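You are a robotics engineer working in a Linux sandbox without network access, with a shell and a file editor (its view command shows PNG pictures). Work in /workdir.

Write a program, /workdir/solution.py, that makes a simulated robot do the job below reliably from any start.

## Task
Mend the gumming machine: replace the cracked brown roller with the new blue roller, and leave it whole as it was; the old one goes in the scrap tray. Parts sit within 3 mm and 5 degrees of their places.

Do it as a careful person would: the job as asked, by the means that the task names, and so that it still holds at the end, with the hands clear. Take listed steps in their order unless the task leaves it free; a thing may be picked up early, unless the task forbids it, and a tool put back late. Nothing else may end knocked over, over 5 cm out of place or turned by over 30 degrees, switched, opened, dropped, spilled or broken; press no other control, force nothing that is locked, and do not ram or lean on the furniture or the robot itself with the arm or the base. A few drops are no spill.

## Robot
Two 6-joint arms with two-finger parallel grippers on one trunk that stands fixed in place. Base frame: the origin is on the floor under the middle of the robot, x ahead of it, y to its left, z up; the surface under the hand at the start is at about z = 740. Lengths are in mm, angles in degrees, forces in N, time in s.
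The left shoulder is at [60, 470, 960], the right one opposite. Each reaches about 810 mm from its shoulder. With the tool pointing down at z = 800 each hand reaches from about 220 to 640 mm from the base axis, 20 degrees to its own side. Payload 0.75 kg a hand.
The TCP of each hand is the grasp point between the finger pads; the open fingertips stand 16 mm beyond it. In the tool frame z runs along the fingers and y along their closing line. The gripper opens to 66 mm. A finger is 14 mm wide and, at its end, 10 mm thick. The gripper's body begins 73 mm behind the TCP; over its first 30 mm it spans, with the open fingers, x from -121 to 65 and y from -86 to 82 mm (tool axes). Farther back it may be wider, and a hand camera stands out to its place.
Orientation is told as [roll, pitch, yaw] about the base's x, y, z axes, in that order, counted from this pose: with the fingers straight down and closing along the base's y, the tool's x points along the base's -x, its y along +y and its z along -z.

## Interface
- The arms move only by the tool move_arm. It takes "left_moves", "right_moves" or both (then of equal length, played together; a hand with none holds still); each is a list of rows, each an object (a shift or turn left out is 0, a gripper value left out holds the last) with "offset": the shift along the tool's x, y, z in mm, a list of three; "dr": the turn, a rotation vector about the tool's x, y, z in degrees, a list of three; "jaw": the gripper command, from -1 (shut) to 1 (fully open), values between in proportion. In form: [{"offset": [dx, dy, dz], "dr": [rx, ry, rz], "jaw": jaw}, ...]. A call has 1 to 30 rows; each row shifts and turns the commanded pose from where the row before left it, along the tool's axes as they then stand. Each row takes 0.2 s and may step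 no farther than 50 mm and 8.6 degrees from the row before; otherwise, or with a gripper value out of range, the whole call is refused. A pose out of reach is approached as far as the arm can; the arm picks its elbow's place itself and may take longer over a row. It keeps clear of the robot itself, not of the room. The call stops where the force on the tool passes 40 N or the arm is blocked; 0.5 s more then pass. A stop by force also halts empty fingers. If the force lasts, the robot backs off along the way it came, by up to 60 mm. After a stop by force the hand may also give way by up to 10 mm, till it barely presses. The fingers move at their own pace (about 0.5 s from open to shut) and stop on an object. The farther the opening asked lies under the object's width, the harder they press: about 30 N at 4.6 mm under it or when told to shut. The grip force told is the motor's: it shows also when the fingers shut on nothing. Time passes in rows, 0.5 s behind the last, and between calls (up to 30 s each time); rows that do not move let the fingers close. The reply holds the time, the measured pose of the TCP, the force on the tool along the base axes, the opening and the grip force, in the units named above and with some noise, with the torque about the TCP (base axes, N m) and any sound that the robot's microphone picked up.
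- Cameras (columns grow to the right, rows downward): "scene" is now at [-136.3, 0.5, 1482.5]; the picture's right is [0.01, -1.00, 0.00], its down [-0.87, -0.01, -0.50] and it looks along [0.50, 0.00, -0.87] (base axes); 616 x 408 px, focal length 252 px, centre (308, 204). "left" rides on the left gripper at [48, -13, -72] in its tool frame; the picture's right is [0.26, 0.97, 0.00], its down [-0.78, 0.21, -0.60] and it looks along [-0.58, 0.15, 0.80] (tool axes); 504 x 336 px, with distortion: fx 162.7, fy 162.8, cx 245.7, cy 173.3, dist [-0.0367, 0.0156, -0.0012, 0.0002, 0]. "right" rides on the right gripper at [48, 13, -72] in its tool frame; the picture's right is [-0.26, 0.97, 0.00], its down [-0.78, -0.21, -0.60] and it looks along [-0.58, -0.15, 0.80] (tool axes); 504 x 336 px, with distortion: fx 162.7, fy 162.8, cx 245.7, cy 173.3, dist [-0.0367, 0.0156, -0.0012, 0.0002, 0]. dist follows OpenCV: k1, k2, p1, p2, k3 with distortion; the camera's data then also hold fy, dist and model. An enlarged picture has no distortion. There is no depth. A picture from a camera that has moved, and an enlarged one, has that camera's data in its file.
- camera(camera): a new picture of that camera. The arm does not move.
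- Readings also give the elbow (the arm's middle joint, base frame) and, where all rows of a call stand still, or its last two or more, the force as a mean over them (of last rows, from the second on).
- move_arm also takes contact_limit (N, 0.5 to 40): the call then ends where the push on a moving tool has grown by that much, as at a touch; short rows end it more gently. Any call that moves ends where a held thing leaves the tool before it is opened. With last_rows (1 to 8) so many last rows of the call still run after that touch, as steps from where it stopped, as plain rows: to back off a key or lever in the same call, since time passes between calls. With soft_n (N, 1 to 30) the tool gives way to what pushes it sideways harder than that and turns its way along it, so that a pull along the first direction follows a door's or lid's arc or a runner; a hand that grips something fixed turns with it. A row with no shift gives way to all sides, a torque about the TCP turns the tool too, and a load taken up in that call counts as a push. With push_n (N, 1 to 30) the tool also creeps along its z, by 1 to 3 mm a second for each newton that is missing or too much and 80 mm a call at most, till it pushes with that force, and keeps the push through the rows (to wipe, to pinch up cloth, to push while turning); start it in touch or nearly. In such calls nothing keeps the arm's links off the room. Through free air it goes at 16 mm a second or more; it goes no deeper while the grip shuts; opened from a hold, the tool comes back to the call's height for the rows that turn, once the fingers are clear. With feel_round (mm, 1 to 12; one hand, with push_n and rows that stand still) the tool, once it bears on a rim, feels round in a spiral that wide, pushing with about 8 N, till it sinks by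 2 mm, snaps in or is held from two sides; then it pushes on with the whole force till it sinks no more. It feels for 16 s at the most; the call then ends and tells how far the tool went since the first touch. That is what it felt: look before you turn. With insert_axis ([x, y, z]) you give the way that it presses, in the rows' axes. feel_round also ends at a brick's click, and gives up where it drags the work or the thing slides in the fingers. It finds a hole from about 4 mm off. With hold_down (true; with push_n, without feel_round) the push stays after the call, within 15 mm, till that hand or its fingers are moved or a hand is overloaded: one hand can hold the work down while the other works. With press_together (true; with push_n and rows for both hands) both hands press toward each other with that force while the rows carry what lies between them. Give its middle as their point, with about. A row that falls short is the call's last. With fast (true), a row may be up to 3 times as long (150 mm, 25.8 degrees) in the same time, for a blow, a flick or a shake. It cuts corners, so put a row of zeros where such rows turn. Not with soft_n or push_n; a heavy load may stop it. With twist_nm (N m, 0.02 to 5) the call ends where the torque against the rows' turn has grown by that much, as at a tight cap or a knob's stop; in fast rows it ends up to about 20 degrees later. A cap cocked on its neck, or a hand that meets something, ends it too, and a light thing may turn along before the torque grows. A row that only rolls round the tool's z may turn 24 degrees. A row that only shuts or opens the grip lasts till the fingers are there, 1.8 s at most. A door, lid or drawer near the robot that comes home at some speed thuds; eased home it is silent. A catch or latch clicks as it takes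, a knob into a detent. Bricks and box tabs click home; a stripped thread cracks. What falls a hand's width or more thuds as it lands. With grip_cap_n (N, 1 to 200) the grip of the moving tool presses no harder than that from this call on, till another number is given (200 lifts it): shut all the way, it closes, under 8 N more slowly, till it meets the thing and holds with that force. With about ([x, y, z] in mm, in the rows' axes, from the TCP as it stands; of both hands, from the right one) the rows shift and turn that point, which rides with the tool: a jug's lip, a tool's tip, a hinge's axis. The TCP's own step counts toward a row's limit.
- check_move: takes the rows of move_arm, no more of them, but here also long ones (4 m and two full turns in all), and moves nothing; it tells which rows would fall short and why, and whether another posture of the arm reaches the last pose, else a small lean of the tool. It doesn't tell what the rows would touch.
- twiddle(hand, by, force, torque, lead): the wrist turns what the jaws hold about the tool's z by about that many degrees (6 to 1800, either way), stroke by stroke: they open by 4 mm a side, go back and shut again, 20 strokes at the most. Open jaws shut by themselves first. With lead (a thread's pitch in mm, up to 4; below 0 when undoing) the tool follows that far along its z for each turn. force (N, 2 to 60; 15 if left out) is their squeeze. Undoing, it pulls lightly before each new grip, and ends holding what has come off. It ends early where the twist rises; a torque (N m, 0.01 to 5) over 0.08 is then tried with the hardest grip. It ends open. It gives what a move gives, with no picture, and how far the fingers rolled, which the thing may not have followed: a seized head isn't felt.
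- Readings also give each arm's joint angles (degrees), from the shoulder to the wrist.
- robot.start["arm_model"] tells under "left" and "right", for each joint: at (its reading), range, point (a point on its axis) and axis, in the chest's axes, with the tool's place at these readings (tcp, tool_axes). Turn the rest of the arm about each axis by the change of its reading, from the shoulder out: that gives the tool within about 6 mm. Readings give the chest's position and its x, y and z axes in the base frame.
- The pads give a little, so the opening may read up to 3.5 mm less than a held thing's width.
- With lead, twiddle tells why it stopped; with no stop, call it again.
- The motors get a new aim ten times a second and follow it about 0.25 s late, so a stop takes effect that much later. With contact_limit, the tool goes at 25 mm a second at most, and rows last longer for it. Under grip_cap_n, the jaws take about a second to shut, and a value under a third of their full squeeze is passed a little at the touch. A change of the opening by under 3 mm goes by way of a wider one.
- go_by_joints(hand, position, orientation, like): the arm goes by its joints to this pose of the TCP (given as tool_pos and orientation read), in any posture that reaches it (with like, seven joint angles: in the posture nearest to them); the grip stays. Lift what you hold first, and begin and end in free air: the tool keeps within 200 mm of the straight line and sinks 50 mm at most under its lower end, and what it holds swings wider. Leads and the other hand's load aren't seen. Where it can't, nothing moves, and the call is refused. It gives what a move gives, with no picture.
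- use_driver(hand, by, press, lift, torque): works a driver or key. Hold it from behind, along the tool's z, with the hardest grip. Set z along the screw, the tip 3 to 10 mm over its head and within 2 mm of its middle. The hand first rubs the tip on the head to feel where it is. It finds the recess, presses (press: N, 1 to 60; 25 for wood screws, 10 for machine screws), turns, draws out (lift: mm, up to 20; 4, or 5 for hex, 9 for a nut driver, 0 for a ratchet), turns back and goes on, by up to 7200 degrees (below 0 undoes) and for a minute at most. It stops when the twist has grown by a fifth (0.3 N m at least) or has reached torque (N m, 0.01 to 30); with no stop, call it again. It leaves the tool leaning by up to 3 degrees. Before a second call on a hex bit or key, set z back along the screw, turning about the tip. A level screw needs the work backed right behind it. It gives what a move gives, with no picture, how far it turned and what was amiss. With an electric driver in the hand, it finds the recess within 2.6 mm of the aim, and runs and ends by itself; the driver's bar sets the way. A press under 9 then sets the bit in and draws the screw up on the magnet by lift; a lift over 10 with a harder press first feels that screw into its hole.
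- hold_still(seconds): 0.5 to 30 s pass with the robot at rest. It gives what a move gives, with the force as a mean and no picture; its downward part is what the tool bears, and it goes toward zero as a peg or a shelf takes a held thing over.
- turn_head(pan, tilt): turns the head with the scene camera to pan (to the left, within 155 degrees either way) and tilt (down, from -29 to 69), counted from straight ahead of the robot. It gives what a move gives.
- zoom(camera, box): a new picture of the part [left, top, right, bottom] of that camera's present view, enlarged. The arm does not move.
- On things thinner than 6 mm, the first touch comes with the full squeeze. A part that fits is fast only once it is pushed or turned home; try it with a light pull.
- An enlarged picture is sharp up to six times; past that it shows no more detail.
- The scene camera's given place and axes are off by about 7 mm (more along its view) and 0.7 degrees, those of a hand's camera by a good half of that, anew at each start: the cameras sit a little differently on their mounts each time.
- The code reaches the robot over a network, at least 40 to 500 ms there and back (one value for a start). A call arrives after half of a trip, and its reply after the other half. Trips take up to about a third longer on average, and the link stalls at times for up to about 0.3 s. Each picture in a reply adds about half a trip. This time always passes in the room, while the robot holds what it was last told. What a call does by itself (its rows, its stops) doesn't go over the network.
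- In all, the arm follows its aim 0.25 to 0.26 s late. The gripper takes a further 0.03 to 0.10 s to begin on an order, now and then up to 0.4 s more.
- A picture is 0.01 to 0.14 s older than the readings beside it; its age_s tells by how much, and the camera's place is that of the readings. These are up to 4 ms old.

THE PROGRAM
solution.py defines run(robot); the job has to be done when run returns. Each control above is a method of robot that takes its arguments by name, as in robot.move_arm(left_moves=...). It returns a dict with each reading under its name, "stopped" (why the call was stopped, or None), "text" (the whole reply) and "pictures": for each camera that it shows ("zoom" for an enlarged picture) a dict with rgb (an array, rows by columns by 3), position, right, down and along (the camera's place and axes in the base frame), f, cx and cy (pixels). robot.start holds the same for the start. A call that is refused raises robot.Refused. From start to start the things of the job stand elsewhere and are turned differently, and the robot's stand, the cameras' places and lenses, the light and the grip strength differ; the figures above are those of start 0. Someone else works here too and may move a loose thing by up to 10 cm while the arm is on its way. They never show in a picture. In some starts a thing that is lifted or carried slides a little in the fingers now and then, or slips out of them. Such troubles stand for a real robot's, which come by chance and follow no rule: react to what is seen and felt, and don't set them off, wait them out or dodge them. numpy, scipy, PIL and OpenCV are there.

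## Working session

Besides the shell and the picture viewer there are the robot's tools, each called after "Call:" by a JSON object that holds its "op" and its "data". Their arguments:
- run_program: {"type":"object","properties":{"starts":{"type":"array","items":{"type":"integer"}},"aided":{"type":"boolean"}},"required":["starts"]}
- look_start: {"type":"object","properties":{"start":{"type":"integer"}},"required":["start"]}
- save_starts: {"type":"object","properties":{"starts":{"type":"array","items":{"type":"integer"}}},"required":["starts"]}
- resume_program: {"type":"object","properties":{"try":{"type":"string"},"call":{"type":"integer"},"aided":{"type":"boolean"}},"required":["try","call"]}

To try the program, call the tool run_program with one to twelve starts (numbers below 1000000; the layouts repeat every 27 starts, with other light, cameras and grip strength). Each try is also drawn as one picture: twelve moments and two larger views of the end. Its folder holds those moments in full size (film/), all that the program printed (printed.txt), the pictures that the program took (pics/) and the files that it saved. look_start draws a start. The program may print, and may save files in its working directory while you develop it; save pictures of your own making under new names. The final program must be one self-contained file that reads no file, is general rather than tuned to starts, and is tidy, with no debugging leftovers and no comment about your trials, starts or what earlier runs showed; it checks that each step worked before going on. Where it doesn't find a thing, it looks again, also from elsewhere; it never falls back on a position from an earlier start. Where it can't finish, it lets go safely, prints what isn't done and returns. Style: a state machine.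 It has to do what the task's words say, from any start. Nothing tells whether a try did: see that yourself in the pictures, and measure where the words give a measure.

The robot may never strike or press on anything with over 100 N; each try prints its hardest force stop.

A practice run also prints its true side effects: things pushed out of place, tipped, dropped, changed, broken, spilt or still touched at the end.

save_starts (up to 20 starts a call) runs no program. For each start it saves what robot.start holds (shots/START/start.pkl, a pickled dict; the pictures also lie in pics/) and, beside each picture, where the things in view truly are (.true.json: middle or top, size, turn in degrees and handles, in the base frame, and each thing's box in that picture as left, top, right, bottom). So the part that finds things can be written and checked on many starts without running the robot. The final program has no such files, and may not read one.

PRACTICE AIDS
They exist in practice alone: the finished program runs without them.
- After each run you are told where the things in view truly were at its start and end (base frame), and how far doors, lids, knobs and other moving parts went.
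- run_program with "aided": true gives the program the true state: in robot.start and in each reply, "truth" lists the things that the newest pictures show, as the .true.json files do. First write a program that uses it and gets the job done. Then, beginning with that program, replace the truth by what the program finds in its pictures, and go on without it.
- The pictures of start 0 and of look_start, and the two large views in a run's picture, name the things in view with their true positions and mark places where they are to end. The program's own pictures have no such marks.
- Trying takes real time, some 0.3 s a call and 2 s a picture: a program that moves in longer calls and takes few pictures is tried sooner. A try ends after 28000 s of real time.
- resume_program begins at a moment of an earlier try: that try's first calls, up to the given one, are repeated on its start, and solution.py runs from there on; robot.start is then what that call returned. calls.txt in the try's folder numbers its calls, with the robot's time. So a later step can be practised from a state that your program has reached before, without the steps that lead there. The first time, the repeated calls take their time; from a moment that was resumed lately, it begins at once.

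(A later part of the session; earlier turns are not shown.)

```bash
cd /workdir && ls -la . dev runs | head -100
```

```text
.:
total 44
drwxr-xr-x  7 agent agent 4096 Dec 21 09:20 .
drwxr-xr-x 22 root  root  4096 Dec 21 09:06 ..
drwxr-xr-x  2 agent agent 4096 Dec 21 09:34 dev
drwxr-xr-x  2 agent agent 4096 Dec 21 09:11 pics
drwxr-xr-x 17 agent agent 4096 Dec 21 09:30 runs
drwxr-xr-x 22 agent agent 4096 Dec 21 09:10 shots
-rw-r--r--  1 agent agent 8414 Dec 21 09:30 solution.py
drwxr-xr-x  3 agent agent 4096 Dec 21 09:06 start0

dev:
total 84
drwxr-xr-x 2 agent agent  4096 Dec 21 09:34 .
drwxr-xr-x 7 agent agent  4096 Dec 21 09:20 ..
-rw-r--r-- 1 agent agent  1650 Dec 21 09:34 an7.py
-rw-r--r-- 1 agent agent  4383 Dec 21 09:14 base.py
-rw-r--r-- 1 agent agent  1737 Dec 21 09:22 bundle.py
-rw-r--r-- 1 agent agent  1204 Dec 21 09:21 fit0.py
-rw-r--r-- 1 agent agent  2523 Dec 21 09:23 fit_finger.py
-rw-r--r-- 1 agent agent   851 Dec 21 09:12 kin.py
-rw-r--r-- 1 agent agent  1783 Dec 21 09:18 models0.py
-rw-r--r-- 1 agent agent  1304 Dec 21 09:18 p1_geometry.py
-rw-r--r-- 1 agent agent  5637 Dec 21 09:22 p2_shapes.py
-rw-r--r-- 1 agent agent 14710 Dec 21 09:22 p4_vision.py
-rw-r--r-- 1 agent agent  5523 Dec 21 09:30 p5_arm.py
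-rw-r--r-- 1 agent agent  1087 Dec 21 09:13 sheet.py
-rw-r--r-- 1 agent agent  2053 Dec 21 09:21 util.py

runs:
total 68
drwxr-xr-x 17 agent agent 4096 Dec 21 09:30 .
drwxr-xr-x  7 agent agent 4096 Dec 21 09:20 ..
drwxr-xr-x  4 agent agent 4096 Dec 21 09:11 002_start0
drwxr-xr-x  4 agent agent 4096 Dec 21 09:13 003_start2
drwxr-xr-x  4 agent agent 4096 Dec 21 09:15 004_start2
drwxr-xr-x  4 agent agent 4096 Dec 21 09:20 005_start1
drwxr-xr-x  4 agent agent 4096 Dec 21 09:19 005_start10
drwxr-xr-x  4 agent agent 4096 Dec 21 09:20 005_start17
drwxr-xr-x  4 agent agent 4096 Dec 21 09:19 005_start18
drwxr-xr-x  4 agent agent 4096 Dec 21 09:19 005_start3
drwxr-xr-x  4 agent agent 4096 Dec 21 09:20 005_start6
drwxr-xr-x  4 agent agent 4096 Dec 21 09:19 005_start7
drwxr-xr-x  4 agent agent 4096 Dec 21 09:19 005_start9
drwxr-xr-x  4 agent agent 4096 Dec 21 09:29 006_start12
drwxr-xr-x  4 agent agent 4096 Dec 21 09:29 006_start2
drwxr-xr-x  4 agent agent 4096 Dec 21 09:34 007_start6
drwxr-xr-x  4 agent agent 4096 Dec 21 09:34 007_start7
```

```bash
cd /workdir/dev && cat p1_geometry.py p2_shapes.py p4_vision.py
```

```text
import cv2
import numpy as np
from scipy import ndimage
from scipy.spatial.transform import Rotation

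X, Y, Z = np.eye(3)


# ---------------------------------------------------------------- poses (4 x 4 matrices, mm and degrees)

def unit(v):
    v = np.asarray(v, float)
    return v / np.maximum(np.linalg.norm(v, axis=-1, keepdims=True), 1e-12)


def turn(rotvec):
    return cv2.Rodrigues(np.radians(np.asarray(rotvec, float)))[0]


def rotvec(R):
    return Rotation.from_matrix(R[:3, :3]).as_rotvec(degrees=True)


def pose(p=(0, 0, 0), R=np.eye(3)):
    T = np.eye(4)
    T[:3, :3], T[:3, 3] = R, p
    return T


def step(x):
    """The pose for three shifts and a rotation vector."""
    return pose(x[:3], turn(x[3:6]))


def unstep(T):
    return np.r_[T[:3, 3], rotvec(T)]


def inv(T):
    return pose(-T[:3, :3].T @ T[:3, 3], T[:3, :3].T)


def apply(T, points):
    return np.asarray(points, float) @ T[:3, :3].T + T[:3, 3]


def shifted(T, shift):
    return pose(T[:3, 3] + shift, T[:3, :3])


def flat(x, y, z, yaw):
    return pose((x, y, z), turn(Z * yaw))


def yaw_of(T):
    """The heading of a thing whose length lies along its y."""
    return float(np.degrees(np.arctan2(-T[0, 1], T[1, 1])))


def wrap(angle, period=360):
    return (angle + period / 2) % period - period / 2


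# ---------------------------------------------------------------- shapes

class Solid:
    """A convex piece of one material: its bounding planes, and its edges as
    (end, end, rounding, normal of one face, normal of the other, faces meet in a visible crease)."""

    def __init__(self, material, normals, offsets, edges, corners):
        self.material, self.edges, self.corners = material, edges, np.array(corners, float)
        self.normals, self.offsets = np.array(normals, float), np.array(offsets, float)


def loft(material, low, high, rounding=0.0):
    """The convex solid between two outlines with the same number of corners."""
    low, high = np.array(low, float), np.array(high, float)
    count, middle = len(low), (low.mean(0) + high.mean(0)) / 2
    anchors = np.vstack([low, low[0], high[0]])
    normals = unit(np.vstack([np.cross(np.roll(low, -1, 0) - low, high - low),
                              *[np.cross(ring[1] - ring[0], ring[2] - ring[1]) for ring in (low, high)]]))
    normals *= np.sign(np.sum(normals * (anchors - middle), 1, keepdims=True))
    offsets = np.sum(normals * anchors, 1)

    def corner(side, end):
        faces = [(side - 1) % count, side % count, count + end]
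        return np.linalg.solve(normals[faces], offsets[faces] - rounding)

    edges = []
    for i in range(count):
        edges.append((corner(i, 0), corner(i, 1), rounding, normals[i], normals[(i - 1) % count], True))
        edges += [(corner(i, end), corner(i + 1, end), rounding, normals[i], normals[count + end], True)
                  for end in (0, 1)]
    return Solid(material, normals, offsets, edges, [*low, *high])


def prism(material, outline, y0, y1, rounding=0.0):
    """A convex outline in x and z, drawn out along y."""
    return loft(material, *[[(x, y, z) for x, z in outline] for y in (y0, y1)], rounding)


def box(material, x0, x1, y0, y1, z0, z1, rounding=0.0):
    return prism(material, [(x0, z0), (x1, z0), (x1, z1), (x0, z1)], y0, y1, rounding)


def cylinder(material, radius, y0, y1, rounding=0.0):
    """A cylinder round the y axis."""
    y0, y1 = sorted((y0, y1))
    angles = np.arange(16) * np.pi / 8
    spokes = np.c_[np.cos(angles), 0 * angles, np.sin(angles)]
    edges = [(Y * (y0 + 2), Y * (y1 - 2), radius, side * Y, 0 * Y, False) for side in (1, -1)]
    for a, b in zip(spokes, np.roll(spokes, -1, 0)):
        reach = (radius - rounding) * 1.015
        for y, face in ((y0 + rounding, -Y), (y1 - rounding, Y)):
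            edges.append((a * reach + Y * y, b * reach + Y * y, rounding, unit(a + b), face, False))
    return Solid(material, [*spokes, -Y, Y], [*[radius * 0.985] * 16, -y0, y1], edges,
                 [*(spokes * radius + Y * y0), *(spokes * radius + Y * y1)])


class Shape:
    """Solids that move as one, with points spread along their edges."""

    def __init__(self, solids, spacing=5.0):
        self.solids = solids
        self.corners = np.vstack([s.corners for s in solids])
        rows, self.material = [], []
        for solid in solids:
            for a, b, rounding, n1, n2, crease in solid.edges:
                length = np.linalg.norm(b - a)
                count = int(np.ceil(length / spacing))
                for t in (np.arange(count) + 0.5) / count:
                    rows.append([*(a + t * (b - a)), *unit(b - a), *n1, *n2, rounding, length / count, crease])
                    self.material.append(solid.material)
        rows = np.array(rows).reshape(-1, 15)
        self.point, self.tangent, self.n1, self.n2 = np.split(rows[:, :12], 4, 1)
        self.rounding, self.length, self.crease = rows[:, 12], rows[:, 13], rows[:, 14] > 0
        self.material = np.array(self.material)

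    def outline(self, eye):
        """Edge points as they show from the eye: which ones, where, their outward direction, and
        whether they lie on the solid's outline (else on a crease)."""
        sight = eye - self.point
        round_ = ~self.n2.any(1)
        across = unit(np.cross(self.tangent, sight))
        toward = sight - self.tangent * np.sum(sight * self.tangent, 1, keepdims=True)
        front1, front2 = np.sum(self.n1 * sight, 1) > 0, np.sum(self.n2 * sight, 1) > 0
        rim = round_ | (front1 != front2)
        side = np.where(round_, self.n1[:, 1], np.sum(across * (self.n1 + self.n2), 1))
        across *= np.where(side < 0, -1, 1)[:, None]
        sine = np.minimum(self.rounding / np.linalg.norm(toward, axis=1), 0.99)[:, None]
        bulge = np.where(rim[:, None], across * np.sqrt(1 - sine ** 2) + unit(toward) * sine, unit(self.n1 + self.n2))
        shown = np.flatnonzero(rim | (front1 & front2 & self.crease))
        return shown, (self.point + bulge * self.rounding[:, None])[shown], across[shown], rim[shown]

    def hits(self, eye, rays):
        """For each ray from the eye: how far along it the shape is met (inf if not), and the material there."""
        nearest, material = np.full(len(rays), np.inf), np.full(len(rays), '', 'U8')
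        for solid in self.solids:
            rate = rays @ solid.normals.T
            rate[np.abs(rate) < 1e-9] = 1e-9
            t = (solid.offsets - solid.normals @ eye) / rate
            enter, leave = np.where(rate < 0, t, -np.inf).max(1), np.where(rate > 0, t, np.inf).min(1)
            met = (enter < leave) & (enter > 0) & (enter < nearest)
            nearest[met], material[met] = enter[met], solid.material
        return nearest, material

    def distance(self, points):
        """A lower bound on how far each point lies outside the shape."""
        return np.min([(points @ s.normals.T - s.offsets).max(-1) for s in self.solids], 0)


# ---------------------------------------------------------------- pictures

def ramp(value, zero, one):
    return np.clip((value - zero) / (one - zero), 0, 1)


def tones(rgb):
    """Redness, yellowness and log brightness of colours that are given relative to the bench's."""
    log = np.log(np.maximum(rgb, 0) + 0.03)
    return log[..., 0] - log[..., 1], log[..., 1] - log[..., 2], log.mean(-1)


def likeness(material, rgb):
    """How well colours (relative to the bench's) suit a material, from 0 to 1."""
    red, yellow, light = tones(rgb)
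    lit = ramp(light, -1.7, -1.35)
    if material == 'red':
        return ramp(red, 0.35, 0.7) * ramp(yellow, 0.6, 0.4)
    if material == 'blue':
        return ramp(red, -0.2, -0.4) * ramp(yellow, -0.3, -0.5) * ramp(light, -2.2, -1.9)
    if material == 'green':
        return ramp(red, -0.10, -0.18) * ramp(yellow, -0.42, -0.3) * lit
    if material == 'yellow':
        return ramp(yellow, 0.5, 0.9) * ramp(light, -1.3, -1.0)
    if material == 'brass':
        return ramp(yellow, 0.2, 0.5) * ramp(red, 0.7, 0.5)
    if material == 'wood':
        return ramp(yellow, 0.08, 0.18) * ramp(yellow, 0.7, 0.5) * ramp(red, 0.5, 0.35) * lit
    if material == 'brown':
        return ramp(red + yellow, 0.0, 0.2) * ramp(light, -0.35, -0.6) * ramp(red, 0.7, 0.5) * ramp(yellow, 0.9, 0.7)
    if material == 'black':
        return ramp(light, -0.95, -1.3) * ramp(np.hypot(red + 0.05, yellow + 0.1), 0.3, 0.18)
    return ramp(np.hypot(red + 0.04, yellow + 0.06), 0.3, 0.15) * (lit if material == 'metal' else ramp(light, -1.0, -0.6))


class View:
    """A picture with its lens, its colours taken relative to the bench's."""

    def __init__(self, picture, camera, bench):
        self.camera = camera
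        self.rgb = (picture['rgb'] / np.asarray(bench)).astype(np.float32)
        self.rgb = np.where(picture['rgb'] > 249, self.rgb.max(2, keepdims=True), self.rgb)
        self.size = np.array(self.rgb.shape[1::-1])
        self.f = np.array([picture['f'], picture.get('fy', picture['f'])])
        self.centre = np.array([picture['cx'], picture['cy']]) - 0.5
        self.dist = picture.get('dist', np.zeros(5))
        u, _, vt = np.linalg.svd(np.c_[picture['right'], picture['down'], picture['along']])
        self.told = pose(picture['position'], u @ vt)

    def pixels(self, points):
        """Where points in the camera's frame show."""
        depth = np.maximum(points[..., 2], 1.0)
        x, y = points[..., 0] / depth, points[..., 1] / depth
        if np.any(self.dist):
            k1, k2, p1, p2 = self.dist[:4]
            r2 = np.minimum(x * x + y * y, 4.0)
            gain = 1 + k1 * r2 + k2 * r2 * r2
            x, y = x * gain + 2 * p1 * x * y + p2 * (r2 + 2 * x * x), y * gain + p1 * (r2 + 2 * y * y) + 2 * p2 * x * y
        return np.stack([x, y], -1) * self.f + self.centre

    def inside(self, pixels, margin=3):
        return np.all((pixels >= margin) & (pixels <= self.size - 1 - margin), -1)


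def sample(image, pixels):
    """The image's values at an array of pixel places."""
    spots = pixels.reshape(-1, 2).astype(np.float32)
    padded = np.zeros((-(-len(spots) // 1024) * 1024, 2), np.float32)
    padded[:len(spots)] = spots
    values = cv2.remap(image, padded.reshape(-1, 1024, 2), None, cv2.INTER_LINEAR, borderMode=cv2.BORDER_REPLICATE)
    return values.reshape(len(padded), -1)[:len(spots)].reshape(pixels.shape[:-1] + image.shape[2:])


# ---------------------------------------------------------------- fitting models to pictures

COLOURED = ('red', 'blue', 'green', 'yellow', 'brass', 'wood', 'brown', 'black')


class Edges:
    """The edge points of some shapes that a view should show, and how they move with a fit's unknowns."""

    def __init__(self, view, shapes, fitted, frames, nudged):
        self.view = view
        to_camera = inv(frames[view.camera])
        found = []
        for name in fitted:
            shape, T = shapes[name], to_camera @ frames[name]
            index, point, outward, rim = shape.outline(inv(T)[:3, 3])
            place = apply(T, point)
            keep = (place[:, 2] > 15) & view.inside(view.pixels(place))
            index, point, place = index[keep], point[keep], place[keep]
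            rates = [(apply(inv(other[view.camera]) @ other[name], point) - place) / 1e-3 for other in nudged]
            found.append((place, outward[keep] @ T[:3, :3].T, shape.tangent[index] @ T[:3, :3].T, rim[keep],
                          shape.material[index], shape.length[index], np.full(len(index), name, 'U12'),
                          np.stack(rates, -1)))
        place, outward, tangent, rim, material, length, owner, rate = map(np.concatenate, zip(*found))
        gap = outward * np.maximum(place[:, 2:] / view.f[0], 0.8)
        rays = np.vstack([place - gap, place + gap])
        reach, seen = np.full(len(rays), np.inf), np.full(len(rays), '', 'U8')
        for name, shape in shapes.items():
            T = inv(frames[name]) @ frames[view.camera]
            t, what = shape.hits(T[:3, 3], rays @ T[:3, :3].T)
            seen = np.where(t < reach, what, seen)
            reach = np.minimum(t, reach)
        ahead = ((1 - reach) * np.linalg.norm(rays, axis=1)).reshape(2, -1)
        within, beyond = seen.reshape(2, -1)
        keep = (within == material) & (ahead[0] < 7) & (ahead[1] < 3)
        keep &= ~(rim & (beyond == material) & (ahead[1] > -4))
        pixel = view.pixels(place)
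        run = (view.pixels(place + 0.1 * tangent) - pixel) * 10 * length[:, None]
        keep &= np.linalg.norm(run, axis=1) > 0.7
        normal = unit(run) @ [[0, 1], [-1, 0]]
        normal *= np.where(np.sum((view.pixels(place + 0.1 * outward) - pixel) * normal, 1) < 0, -1, 1)[:, None]
        self.place, self.rate, self.pixel = place[keep], rate[keep], pixel[keep]
        self.normal, self.run = normal[keep], run[keep]
        self.material, self.beyond, self.owner = material[keep], beyond[keep], owner[keep]
        self.weight = np.clip(np.linalg.norm(self.run, axis=1) / 6, 0.2, 1)
        self.contrasted = (self.material != self.beyond) & np.isin(self.material, COLOURED)
        moved = view.pixels(self.place[:, None] + 1e-3 * self.rate.transpose(0, 2, 1)) - self.pixel[:, None]
        self.slope = np.einsum('nkc,nc->nk', moved, self.normal) / 1e-3
        self.spread = np.linalg.norm(moved, axis=2) / 1e-3

    def rough_scores(self, changes, blur):
        """For each change of the unknowns: how well coloured outlines meet the picture, blurred by so many pixels."""
        scores = np.zeros(len(changes))
        for material in set(self.material[self.contrasted]):
            index = np.flatnonzero(self.contrasted & (self.material == material))
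            index = index[::-(-len(index) // 150)]
            share = self.weight[self.contrasted & (self.material == material)].sum() ** 0.5
            pixel = self.view.pixels(self.place[index] + np.einsum('nck,pk->pnc', self.rate[index], changes))
            chance = cv2.GaussianBlur(likeness(material, self.view.rgb).astype(np.float32), (0, 0), blur * 0.6)
            gap = self.normal[index] * blur
            gain = (sample(chance, pixel - gap) - sample(chance, pixel + gap)) * self.view.inside(pixel, 0)
            scores += gain @ self.weight[index] * share / self.weight[index].sum()
        return scores

    def evidence(self, reach):
        """Offsets along each point's normal, in pixels, and how much like its edge the picture looks at each."""
        pitch = np.maximum(reach / 20, 0.5)[:, None]
        offsets = np.arange(-26, 27) * pitch
        line = self.pixel[:, None] + offsets[..., None] * self.normal[:, None]
        run = self.run * np.minimum(1, 12 / np.linalg.norm(self.run, axis=1, keepdims=True))
        colour = sum(sample(self.view.rgb, line + share * run[:, None]) for share in (-0.4, -0.2, 0, 0.2, 0.4)) / 5
        rise = ndimage.gaussian_filter1d(colour, 1.5, axis=1, order=1)
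        level = ndimage.gaussian_filter1d(colour.mean(2), 4, axis=1) + 0.3
        contrast = np.linalg.norm(rise, axis=2) * 5 / level
        inner, outer = np.roll(colour, 4, 1), np.roll(colour, -4, 1)
        suits = np.ones_like(contrast)
        for material in set(self.material):
            rows = self.material == material
            within = likeness(material, inner[rows])
            without = likeness(material, outer[rows])
            same = (self.beyond[rows] == material)[:, None]
            if material in COLOURED:
                suits[rows] = np.where(same, 0.5 * within * without, np.clip(1.5 * (within - without), 0, 1))
            else:
                suits[rows] = 0.7 * within
            if material != 'black':
                suits[rows] *= 1 - 0.8 * likeness('black', outer[rows])
        for material in set(self.beyond) & set(COLOURED):
            rows = (self.beyond == material) & (self.material != material)
            suits[rows] *= 0.4 + 0.6 * likeness(material, outer[rows])
        valid = self.view.inside(line, 2) & (np.abs(offsets) <= np.maximum(reach, 2)[:, None])
        self.hidden = (self.material != 'black') & (likeness('black', inner[:, 26]) > 0.5)
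        return offsets, contrast * valid, contrast / (contrast + 0.12) * suits * valid

    def matches(self, reach):
        """The best edge near each point: its offset in pixels and its quality."""
        offsets, contrast, score = self.evidence(reach)
        left, right = np.roll(contrast, 1, 1), np.roll(contrast, -1, 1)
        peak = (contrast >= left) & (contrast > right) & (left > 0) & (right > 0)
        near = np.exp(-0.5 * (offsets / np.maximum(0.6 * reach, 1.5)[:, None]) ** 2)
        best = np.argmax(score * peak * near, 1)
        at = np.arange(len(best)), best
        shift = 0.5 * (left[at] - right[at]) / np.minimum(left[at] - 2 * contrast[at] + right[at], -1e-9)
        return offsets[at] + np.clip(shift, -0.5, 0.5) * (offsets[:, 1] - offsets[:, 0]), (score * peak)[at]


class Fit:
    """Fits unknowns x (each with a prior spread about 0) so that the shapes meet the views.
    place(x) gives the pose of each shape and each camera by name; shapes that aren't fitted only hide others."""

    def __init__(self, views, shapes, fitted, place, spread, rough=True):
        self.views, self.shapes, self.fitted = views, shapes, fitted
        self.spread = np.asarray(spread, float)
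        self.place = lambda u: place(u * self.spread)
        self.u = np.zeros(len(self.spread))
        self.random = np.random.default_rng(0)
        scatter = np.eye(len(self.u))
        if rough:
            scatter = self.search_colours(scatter)
        self.search_edges(scatter)
        self.refine()
        self.x = self.u * self.spread
        self.frames = place(self.x)

    def edges(self):
        frames = self.place(self.u)
        nudged = [self.place(self.u + 1e-3 * d) for d in np.eye(len(self.u))]
        sets = [Edges(view, self.shapes, self.fitted, frames, nudged) for view in self.views]
        return [e for e in sets if len(e.pixel)]

    def anneal(self, score, scatter, mean, count=400):
        """One round of a random search: the mean and scatter of the best changes tried."""
        tried = mean + self.random.standard_normal((count, len(self.u))) @ scatter.T
        tried[0] = mean
        value = score(tried)
        value -= 0.01 * np.ptp(value) * np.sum((self.u + tried) ** 2, 1) / np.sqrt(len(self.u))
        best = tried[np.argsort(-value)[:count // 12]]
        centre = np.average(best, 0, np.linspace(1, 0.1, len(best)))
        return centre, np.linalg.cholesky(0.65 * np.cov(best.T).reshape(len(mean), -1) + 0.35 * scatter @ scatter.T)

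    def search_colours(self, scatter):
        scatter = scatter * 1.3
        for _ in range(3):
            sets, mean = self.edges(), np.zeros(len(self.u))
            for _ in range(4):
                blurs = [np.clip(0.6 * np.median(np.linalg.norm(e.slope @ scatter, axis=1)), 1.5, 14) for e in sets]
                mean, scatter = self.anneal(
                    lambda tried: sum((e.rough_scores(tried, b) for e, b in zip(sets, blurs)), np.zeros(len(tried))),
                    scatter, mean)
            self.u = self.u + mean
        return np.linalg.cholesky(2 * scatter @ scatter.T + 0.01 * np.eye(len(self.u)))

    def search_edges(self, scatter):
        sets, mean = self.edges(), np.zeros(len(self.u))
        if not sets:
            return
        slope, weight = np.vstack([e.slope for e in sets]), np.concatenate([e.weight for e in sets])
        reach = np.clip(3 * np.linalg.norm(slope @ scatter, axis=1), 4, 40)
        parts = np.split(reach, np.cumsum([len(e.pixel) for e in sets])[:-1])
        offsets, _, table = map(np.vstack, zip(*[e.evidence(r) for e, r in zip(sets, parts)]))
        pitch, rows = offsets[:, 1] - offsets[:, 0], np.arange(len(table))
        for blur in (4, 4, 3, 3, 2, 2, 1.5, 1.5, 1, 1, 1, 1):
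            soft = ndimage.gaussian_filter1d(table, blur, axis=1, mode='constant')

            def score(tried):
                return soft[rows, np.clip(np.rint(tried @ slope.T / pitch).astype(int) + 26, 0, 52)] @ weight
            mean, scatter = self.anneal(score, scatter, mean)
        self.u = self.u + mean

    def refine(self):
        self.information, self.support, self.count = np.eye(len(self.u)), {}, {}
        for width in (8, 5, 3.5):
            sets = self.sets = self.edges()
            if not sets:
                return
            offset, quality = map(np.concatenate, zip(*[e.matches(np.full(len(e.pixel), width)) for e in sets]))
            slope, weight = np.vstack([e.slope for e in sets]), np.concatenate([e.weight for e in sets])
            noise = np.concatenate([np.hypot(0.6, 0.25 * e.view.f[0] / e.place[:, 2]) for e in sets])
            change = np.zeros(len(self.u))
            for scale in (width / 2, width / 3, 1.2, 1, 1):
                miss = (offset - slope @ change) / noise
                trust = weight * quality / (1 + (miss / scale) ** 2) ** 2 / noise ** 2 / 2
                self.information = slope.T @ (slope * trust[:, None]) + np.eye(len(self.u))
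                change = np.linalg.solve(self.information, slope.T @ (trust * offset) - self.u)
            self.u = self.u + change
        self.miss, self.quality = offset - slope @ change, quality
        met = ramp(quality, 0.05, 0.3) * ramp(np.abs(self.miss) / noise, 3, 1.5)
        owner, shown = np.concatenate([e.owner for e in sets]), weight * ~np.concatenate([e.hidden for e in sets])
        for name in self.fitted:
            self.count[name] = float(shown[owner == name].sum())
            self.support[name] = float((met * shown)[owner == name].sum() / (self.count[name] + 2))
```

```bash
cd /workdir/dev && cat p5_arm.py models0.py util.py fit0.py bundle.py an7.py
```

```text
# ---------------------------------------------------------------- arms

UPPER_ARM, FOREARM, HAND = np.array([59.55, 0, 300]), 300.0, 199.7
POINTING_DOWN = np.diag([-1.0, 1, -1])
STICTION = np.array([0.3, 0.65, 0.5, 0.12, 0.15, 0.3])     # half the band in which each joint stays put
SAG = np.array([0, 0.3, 0.2, 0, 0, 0])                     # where the middle of that band lies
CLOSE_ENOUGH = np.array([0.05, 0.06, 0.07, 0.15, 0.12, 0.2])


class Kinematics:
    def __init__(self, side):
        self.sign = 1 if side == 'right' else -1
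        self.shoulder = np.array([60.0, -470 * self.sign, 960])

    def forward(self, q):
        s = self.sign
        upper = turn(Z * s * q[0]) @ turn(Y * q[1])
        fore = upper @ turn(Y * q[2])
        R = fore @ turn(Z * s * q[3]) @ turn(Y * q[4]) @ turn(Z * s * q[5])
        return pose(self.shoulder + upper @ UPPER_ARM + FOREARM * fore[:, 2] + HAND * R[:, 2], R)

    def wrist(self, T):
        """From the shoulder to the wrist."""
        return T[:3, 3] - HAND * T[:3, 2] - self.shoulder

    def joints(self, T):
        w, upper = self.wrist(T), np.linalg.norm(UPPER_ARM)
        bend = np.arccos(np.clip((w @ w - upper ** 2 - FOREARM ** 2) / (2 * upper * FOREARM), -1, 1))
        crank = np.arctan2(UPPER_ARM[0], UPPER_ARM[2])
        lift = np.arctan2(np.hypot(w[0], w[1]), w[2]) - np.arctan2(FOREARM * np.sin(bend), upper + FOREARM * np.cos(bend))
        waist, lift, bend = np.degrees([np.arctan2(w[1], w[0]), lift - crank, bend + crank])
        M = (turn(Z * waist) @ turn(Y * (lift + bend))).T @ T[:3, :3]
        roll, pitch, spin = np.degrees([np.arctan2(M[1, 2], M[0, 2]), np.arccos(np.clip(M[2, 2], -1, 1)),
                                        np.arctan2(M[2, 1], -M[2, 0])])
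        return np.array([self.sign * waist, lift, bend, self.sign * roll, pitch, self.sign * spin])

    def within_reach(self, T, reach=599.0):
        w = self.wrist(T)
        return shifted(T, -unit(w) * max(0.0, np.linalg.norm(w) - reach))


def between(A, B, share):
    return pose(A[:3, 3] + share * (B[:3, 3] - A[:3, 3]), A[:3, :3] @ turn(share * rotvec(inv(A) @ B)))


class Drive(Kinematics):
    """Moves one arm to poses as its motors read them, making up for the friction of its joints."""

    def __init__(self, robot, side):
        super().__init__(side)
        self.robot, self.side = robot, side
        self.take(robot.start)
        self.aim, self.heading, self.slack = self.read, np.zeros(6), -SAG

    def take(self, reply):
        side = self.side
        self.reply = reply
        self.read = pose(reply[side + '_tool_pos'],
                         Rotation.from_euler('xyz', reply[side + '_orientation'], degrees=True).as_matrix() @ POINTING_DOWN)
        self.force = np.array(reply[side + '_ft_force'])
        self.opening, self.squeeze = reply[side + '_opening'], reply[side + '_grasp_force']

    def send(self, aims, opening=None, pause=0, **options):
        """Plays aims, one to a row. Returns why the robot stopped early, or None."""
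        aims = list(aims) + [aims[-1] if len(aims) else self.aim] * pause
        for first in range(0, len(aims), 30):
            rows = []
            for aim in aims[first:first + 30]:
                change = unstep(inv(self.aim) @ aim)
                rows.append({'offset': change[:3].tolist(), 'dr': change[3:].tolist()})
                if opening is not None:
                    rows[-1]['jaw'] = float(np.clip(opening / 33 - 1, -1, 1))
                self.aim = aim
            self.take(self.robot.move_arm(**{self.side + '_moves': rows}, **options))
            if self.reply['stopped']:
                self.aim, self.heading = self.read, np.zeros(6)
                return self.reply['stopped']
        return None

    def run(self, path, pace=35.0, **options):
        """Goes along straight lines through the poses, by so many mm a row."""
        q, last, aims = self.joints(self.read), self.read, []
        start = self.joints(self.aim) - q
        lead, still = start.copy(), q.copy()
        for goal in path:
            change = unstep(inv(last) @ goal)
            count = int(np.ceil(max(np.linalg.norm(change[:3]) / pace, np.linalg.norm(change[3:]) * 5.5 / pace, 0.01)))
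            for i in range(count):
                q = self.joints(self.within_reach(between(last, goal, (i + 1) / count)))
                moves = np.abs(q - still) > CLOSE_ENOUGH
                heading = np.where(moves, np.sign(q - still), self.heading)
                lead = lead + (heading - self.heading) * STICTION * 0.8
                still, self.heading = np.where(moves, q, still), heading
                aims.append(self.within_reach(self.forward(still + lead), 602))
            last = goal
        smooth, last = [], self.aim
        for aim in aims:
            change = unstep(inv(last) @ aim)
            count = int(np.ceil(max(np.linalg.norm(change[:3]) / 48, np.linalg.norm(change[3:]) / 8.3, 0.01)))
            smooth += [between(last, aim, (i + 1) / count) for i in range(count)]
            last = aim
        return self.send(smooth, **options)

    def settle(self, goal, within=0.6, tries=6):
        """Closes in on a pose in free air."""
        for _ in range(tries):
            miss = unstep(inv(goal) @ self.read)
            if np.linalg.norm(miss[:3]) < within and np.linalg.norm(miss[3:]) < 0.5 * within:
                break
            stopped = self.run([goal], 10, pause=1)
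            if stopped:
                return stopped
        return None
D0 = dict(px=55, py=139, pz=6, yi=97, yo=113, xo=32, xi=9.5, top=130, co=5, coz=5, ci=4, ciz=6, panx=47, pany=94, panz=20,
          capx=19, capy=12, cap0=130, cap1=146, capr=2, plx=9, ply=8, rl=88, col=93, colr=11, bur=7.5, buy=113, shr=4.5, pr=9, fx=14, fz=9, f0=92, f1=95, bx=9, bz=9, by=113)
def models(D):
    g = type('D', (), D); S = (1, -1)
    fr = [box('green', -g.px, g.px, -g.py, g.py, 0, g.pz, 0.8), box('metal', -g.panx, g.panx, -g.pany, g.pany, g.pz, g.panz)]
    fr[1].edges = []
    for sx in S:
        for sy in S:
            fr.append(prism('green', [(sx * x, z) for x, z in [(g.xi, g.pz), (g.xo, g.pz), (g.xo, g.top - g.coz), (g.xo - g.co, g.top), (g.xi + g.ci, g.top), (g.xi, g.top - g.ciz)]], sy * g.yi, sy * g.yo))
    for sy in S: fr.append(box('green', -g.xi, g.xi, sy * g.yi, sy * g.yo, g.pz, 38))
    def roller(m, r):
        s = [cylinder(m, r, -g.rl, g.rl, 1.5)]
        for sy in S: s += [cylinder('metal', g.colr, sy * g.rl, sy * g.col), cylinder('brass', g.bur, sy * g.col, sy * g.buy), cylinder('metal', g.shr, sy * g.buy, sy * 120)]
        return Shape(s)
    pipe = [cylinder('white', g.pr, -g.f0, g.f0)]
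    for sy in S: pipe += [box('white', -g.fx, g.fx, sy * g.f0, sy * g.f1, -g.fz, g.fz), box('white', -g.bx, g.bx, sy * g.f1, sy * g.by, -g.bz, g.bz)]
    cap = Shape([box('red', -g.capx, g.capx, -g.capy, g.capy, g.cap0 - 134, g.cap1 - 134, g.capr), box('red', -g.plx, g.plx, -g.ply, g.ply, -12, g.cap0 - 134)], 3)
    return dict(frame=Shape(fr), brown=roller('brown', 18), blue=roller('blue', 18), steel=roller('metal', 15), pipe=Shape(pipe), capL=cap, capR=cap)
SEAT = dict(frame=pose(), brown=pose([0, 0, 46]), blue=pose([0, 0, 46]), steel=pose([0, 0, 79]), pipe=pose([0, 0, 113]), capL=pose([0, 105, 134]), capR=pose([0, -105, 134]))
import json, glob, numpy as np, cv2
from PIL import Image
def rundir(n, start=None):
    g = sorted(glob.glob(f'/workdir/runs/{n:03d}_*'))
    return g[0]
def load(n, i, name='*'):
    f = glob.glob(f'{rundir(n)}/pics/{i:03d}_{name}.png')[0]
    d = json.load(open(f[:-4] + '.json'))
    d = {k: (np.array(v) if isinstance(v, list) else v) for k, v in d.items()}
    d['rgb'] = np.array(Image.open(f).convert('RGB'))
    return d
def tile(ims, cols, out='/workdir/pics/sheet.png'):
    H = max(i.shape[0] for i in ims); W = max(i.shape[1] for i in ims)
    o = np.zeros((H * ((len(ims) + cols - 1) // cols), W * cols, 3), np.uint8)
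    for k, i in enumerate(ims): o[k // cols * H:k // cols * H + i.shape[0], k % cols * W:k % cols * W + i.shape[1]] = i
    Image.fromarray(o).save(out)
def pics(run, start):
    d = glob.glob(f'/workdir/runs/{run:03d}_start{start}')[0]
    out = []
    for f in sorted(glob.glob(d + '/pics/*.png')):
        p = {k: (np.array(v) if isinstance(v, list) else v) for k, v in json.load(open(f[:-4] + '.json')).items()}
        p['rgb'] = np.array(Image.open(f).convert('RGB')); p['file'] = f.split('/')[-1][:-4]
        out.append(p)
    return out
def truth(start):
    return {x['name']: x for x in json.load(open(f'/workdir/shots/{start % 27}/pics/000_scene.true.json'))['things']}
def draw(fit, k=0, up=1.0):
    n = 0
    for e in fit.sets:
        if e.view is fit.views[k]: break
        n += len(e.pixel)
    v = fit.views[k]
    im = np.clip(v.rgb * [200, 185, 165], 0, 255).astype(np.uint8)
    im = cv2.resize(im, None, fx=up, fy=up, interpolation=cv2.INTER_CUBIC)
    if not fit.sets or e.view is not v: return im
    for i, (p, r) in enumerate(zip(e.pixel, e.run)):
        good = fit.quality[n + i] > .12 and abs(fit.miss[n + i]) < 1.5
        c = (0, 255, 0) if good else (0, 120, 255) if e.hidden[i] else (255, 0, 255)
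        a, b = ((p + .5 - .25 * r) * up - .5) * 16, ((p + .5 + .25 * r) * up - .5) * 16
        cv2.line(im, tuple(a.astype(int)), tuple(b.astype(int)), c, 1, cv2.LINE_AA, 4)
    return im
import sys,time; sys.path.insert(0,'/workdir/dev')
from util import *
for f in ('p1_geometry','p2_shapes','models0','p4_vision'): exec(open(f'/workdir/dev/{f}.py').read())
np.set_printoptions(precision=1,suppress=True,linewidth=150)
def bench(p,M):
    v=View(p,'c',[1,1,1]); g=np.array([(x,y,0) for x in range(-110,111,8) for y in range(-180,181,8) if abs(x)>62 or abs(y)>145])
    px=v.pixels(apply(inv(v.told)@M,g)); c=sample(v.rgb,px[v.inside(px)]); c=c[c.mean(1)>90]
    return np.median(c,0)
sh=models(D0); del sh['blue']
def fitpic(p,M,sh,hand):
    v=View(p,'c',bench(p,M)); C=v.told
    piv=pose(C[:3,3]+(60*C[:3,2] if hand else 0*Z))
    def place(x):
        d={k:M@SEAT[k] for k in sh}; d['c']=piv@step(x)@inv(piv)@C; return d
    return Fit([v],sh,list(sh),place,[9,9,9,3,3,3] if hand else [5,5,6,.5,.5,.5])
if __name__=='__main__':
    ims=[]
    for s in (7,9):
        P=pics(5,s); M=pose(np.array(truth(s)['steel roller']['centre'])-[0,0,79])
        for i in (4,7,9):
            t=time.time(); F=fitpic(P[i],M,sh,i!=4); print(s,P[i]['file'],F.x,{k:round(v,2) for k,v in F.support.items()},round(time.time()-t,1))
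            ims.append(draw(F,0,1.0 if i==4 else 1.22))
    tile(ims,3)
from scipy.spatial import cKDTree
def bundle(fits, make, D, keys, prior=3.0):
    """one Gauss-Newton step on the dims; make(D)-> shapes dict"""
    base = make(D); alt = []
    for k in keys:
        D2 = dict(D); D2[k] += 0.01; alt.append(make(D2))
    H = np.eye(len(keys)) / prior ** 2; g = np.zeros(len(keys))
    for F in fits:
        n = 0; Js = []; A = []; W = []
        frames = F.frames
        F.sets = F.edges(); R = []
        for e in F.sets:
            off, q = e.matches(np.full(len(e.pixel), 5.0))
            J = np.zeros((len(e.pixel), len(keys)))
            for name in set(e.owner):
                T = inv(frames[e.view.camera]) @ frames[name]; rows = e.owner == name
                for j, sh in enumerate(alt):
                    P = apply(T, sh[name].outline(inv(T)[:3, 3])[1])
                    d, i = cKDTree(P).query(e.place[rows])
                    J[rows, j] = np.where(d < 0.05, np.sum((e.view.pixels(P[i]) - e.pixel[rows]) * e.normal[rows], 1) / 0.01, 0)
            noise = np.hypot(0.6, 0.25 * e.view.f[0] / e.place[:, 2])
            Js.append(J); A.append(e.slope); R.append(off); W.append(e.weight * q / (1 + (off / noise / 2.5) ** 2) ** 2 / noise ** 2)
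        if not Js: continue
        J, A, R, W = np.vstack(Js), np.vstack(A), np.concatenate(R), np.concatenate(W)
        Haa = A.T @ (A * W[:, None]) + np.eye(A.shape[1]); Haj = A.T @ (J * W[:, None]); ga = A.T @ (W * R) - F.u
        H += J.T @ (J * W[:, None]) - Haj.T @ np.linalg.solve(Haa, Haj)
        g += J.T @ (W * R) - Haj.T @ np.linalg.solve(Haa, ga)
    d = np.linalg.solve(H, g); sd = np.sqrt(np.diag(np.linalg.inv(H)))
    D = dict(D)
    for k, x in zip(keys, d): D[k] = D[k] + float(x)
    return D, dict(zip(keys, sd))
import sys,time,pickle; sys.path.insert(0,'/workdir/dev')
exec(open('/workdir/dev/fit0.py').read().split("if __name__")[0])
exec(open('/workdir/dev/p5_arm.py').read())
np.set_printoptions(formatter={'float':lambda v:'%5.1f'%v})
def fingers():
    out={}
    for s in (1,-1):
        so=loft('black',[(8,0,15.7),(-1.9,0,15.7),(-1.9,s*1.5,15.7),(8,s*1.5,15.7)],[(14,s*3,-14),(-12.5,s*3,-14),(-12.5,s*15,-14),(14,s*15,-14)])
        so.edges=[(*e[:5],False) for e in so.edges if max(e[0][2],e[1][2])>0]
        out[s]=Shape([so],1.0)
    return out
res={}
for s in (6,7):
    M,log=pickle.load(open(f'/workdir/runs/007_start{s}/log.pkl','rb')); M=pose(M)
    E=np.array([l[3] for l in log if l[0]=='pose'])
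    print('servo pos',np.linalg.norm(E[...,:3],axis=2).mean(0),np.linalg.norm(E[...,:3],axis=2).max(0),'rot',np.linalg.norm(E[...,3:],axis=2).mean(0))
    for h in ('left','right'):
        L=[l for l in log if l[1]==h]; K=Kinematics(h)
        mo=inv(L[1][2])@View(L[1][4],'c',[1,1,1]).told
        v=View(L[0][3],'c',[200,185,165]); op=L[0][2]
        F=Fit([v],fingers(),[1,-1],lambda x:{'c':step(x)@mo,1:pose([0,op/2,0]),-1:pose([0,-op/2,0])},[4,4,4,.2,.2,.2])
        mo=step(F.x)@mo; print(s,h,'mount',F.x)
        R=[]
        for l in L[1:]:
            F=fitpic(l[4],M,sh,True); T=F.frames['c']@inv(mo)
            dq=K.joints(T)-K.joints(l[2]); R.append((l[2],T,F.support['frame']))
            if s==6 or h=='right': print('  ',K.joints(l[2]).round().astype(int),T[:3,3]-l[2][:3,3],rotvec(T@inv(l[2])),'dq',dq,'%.2f'%F.support['frame']) if len(R)%2==0 or len(R)>16 else 0
        res[s,h]=R
pickle.dump(res,open('/tmp/res7.pkl','wb'))
```

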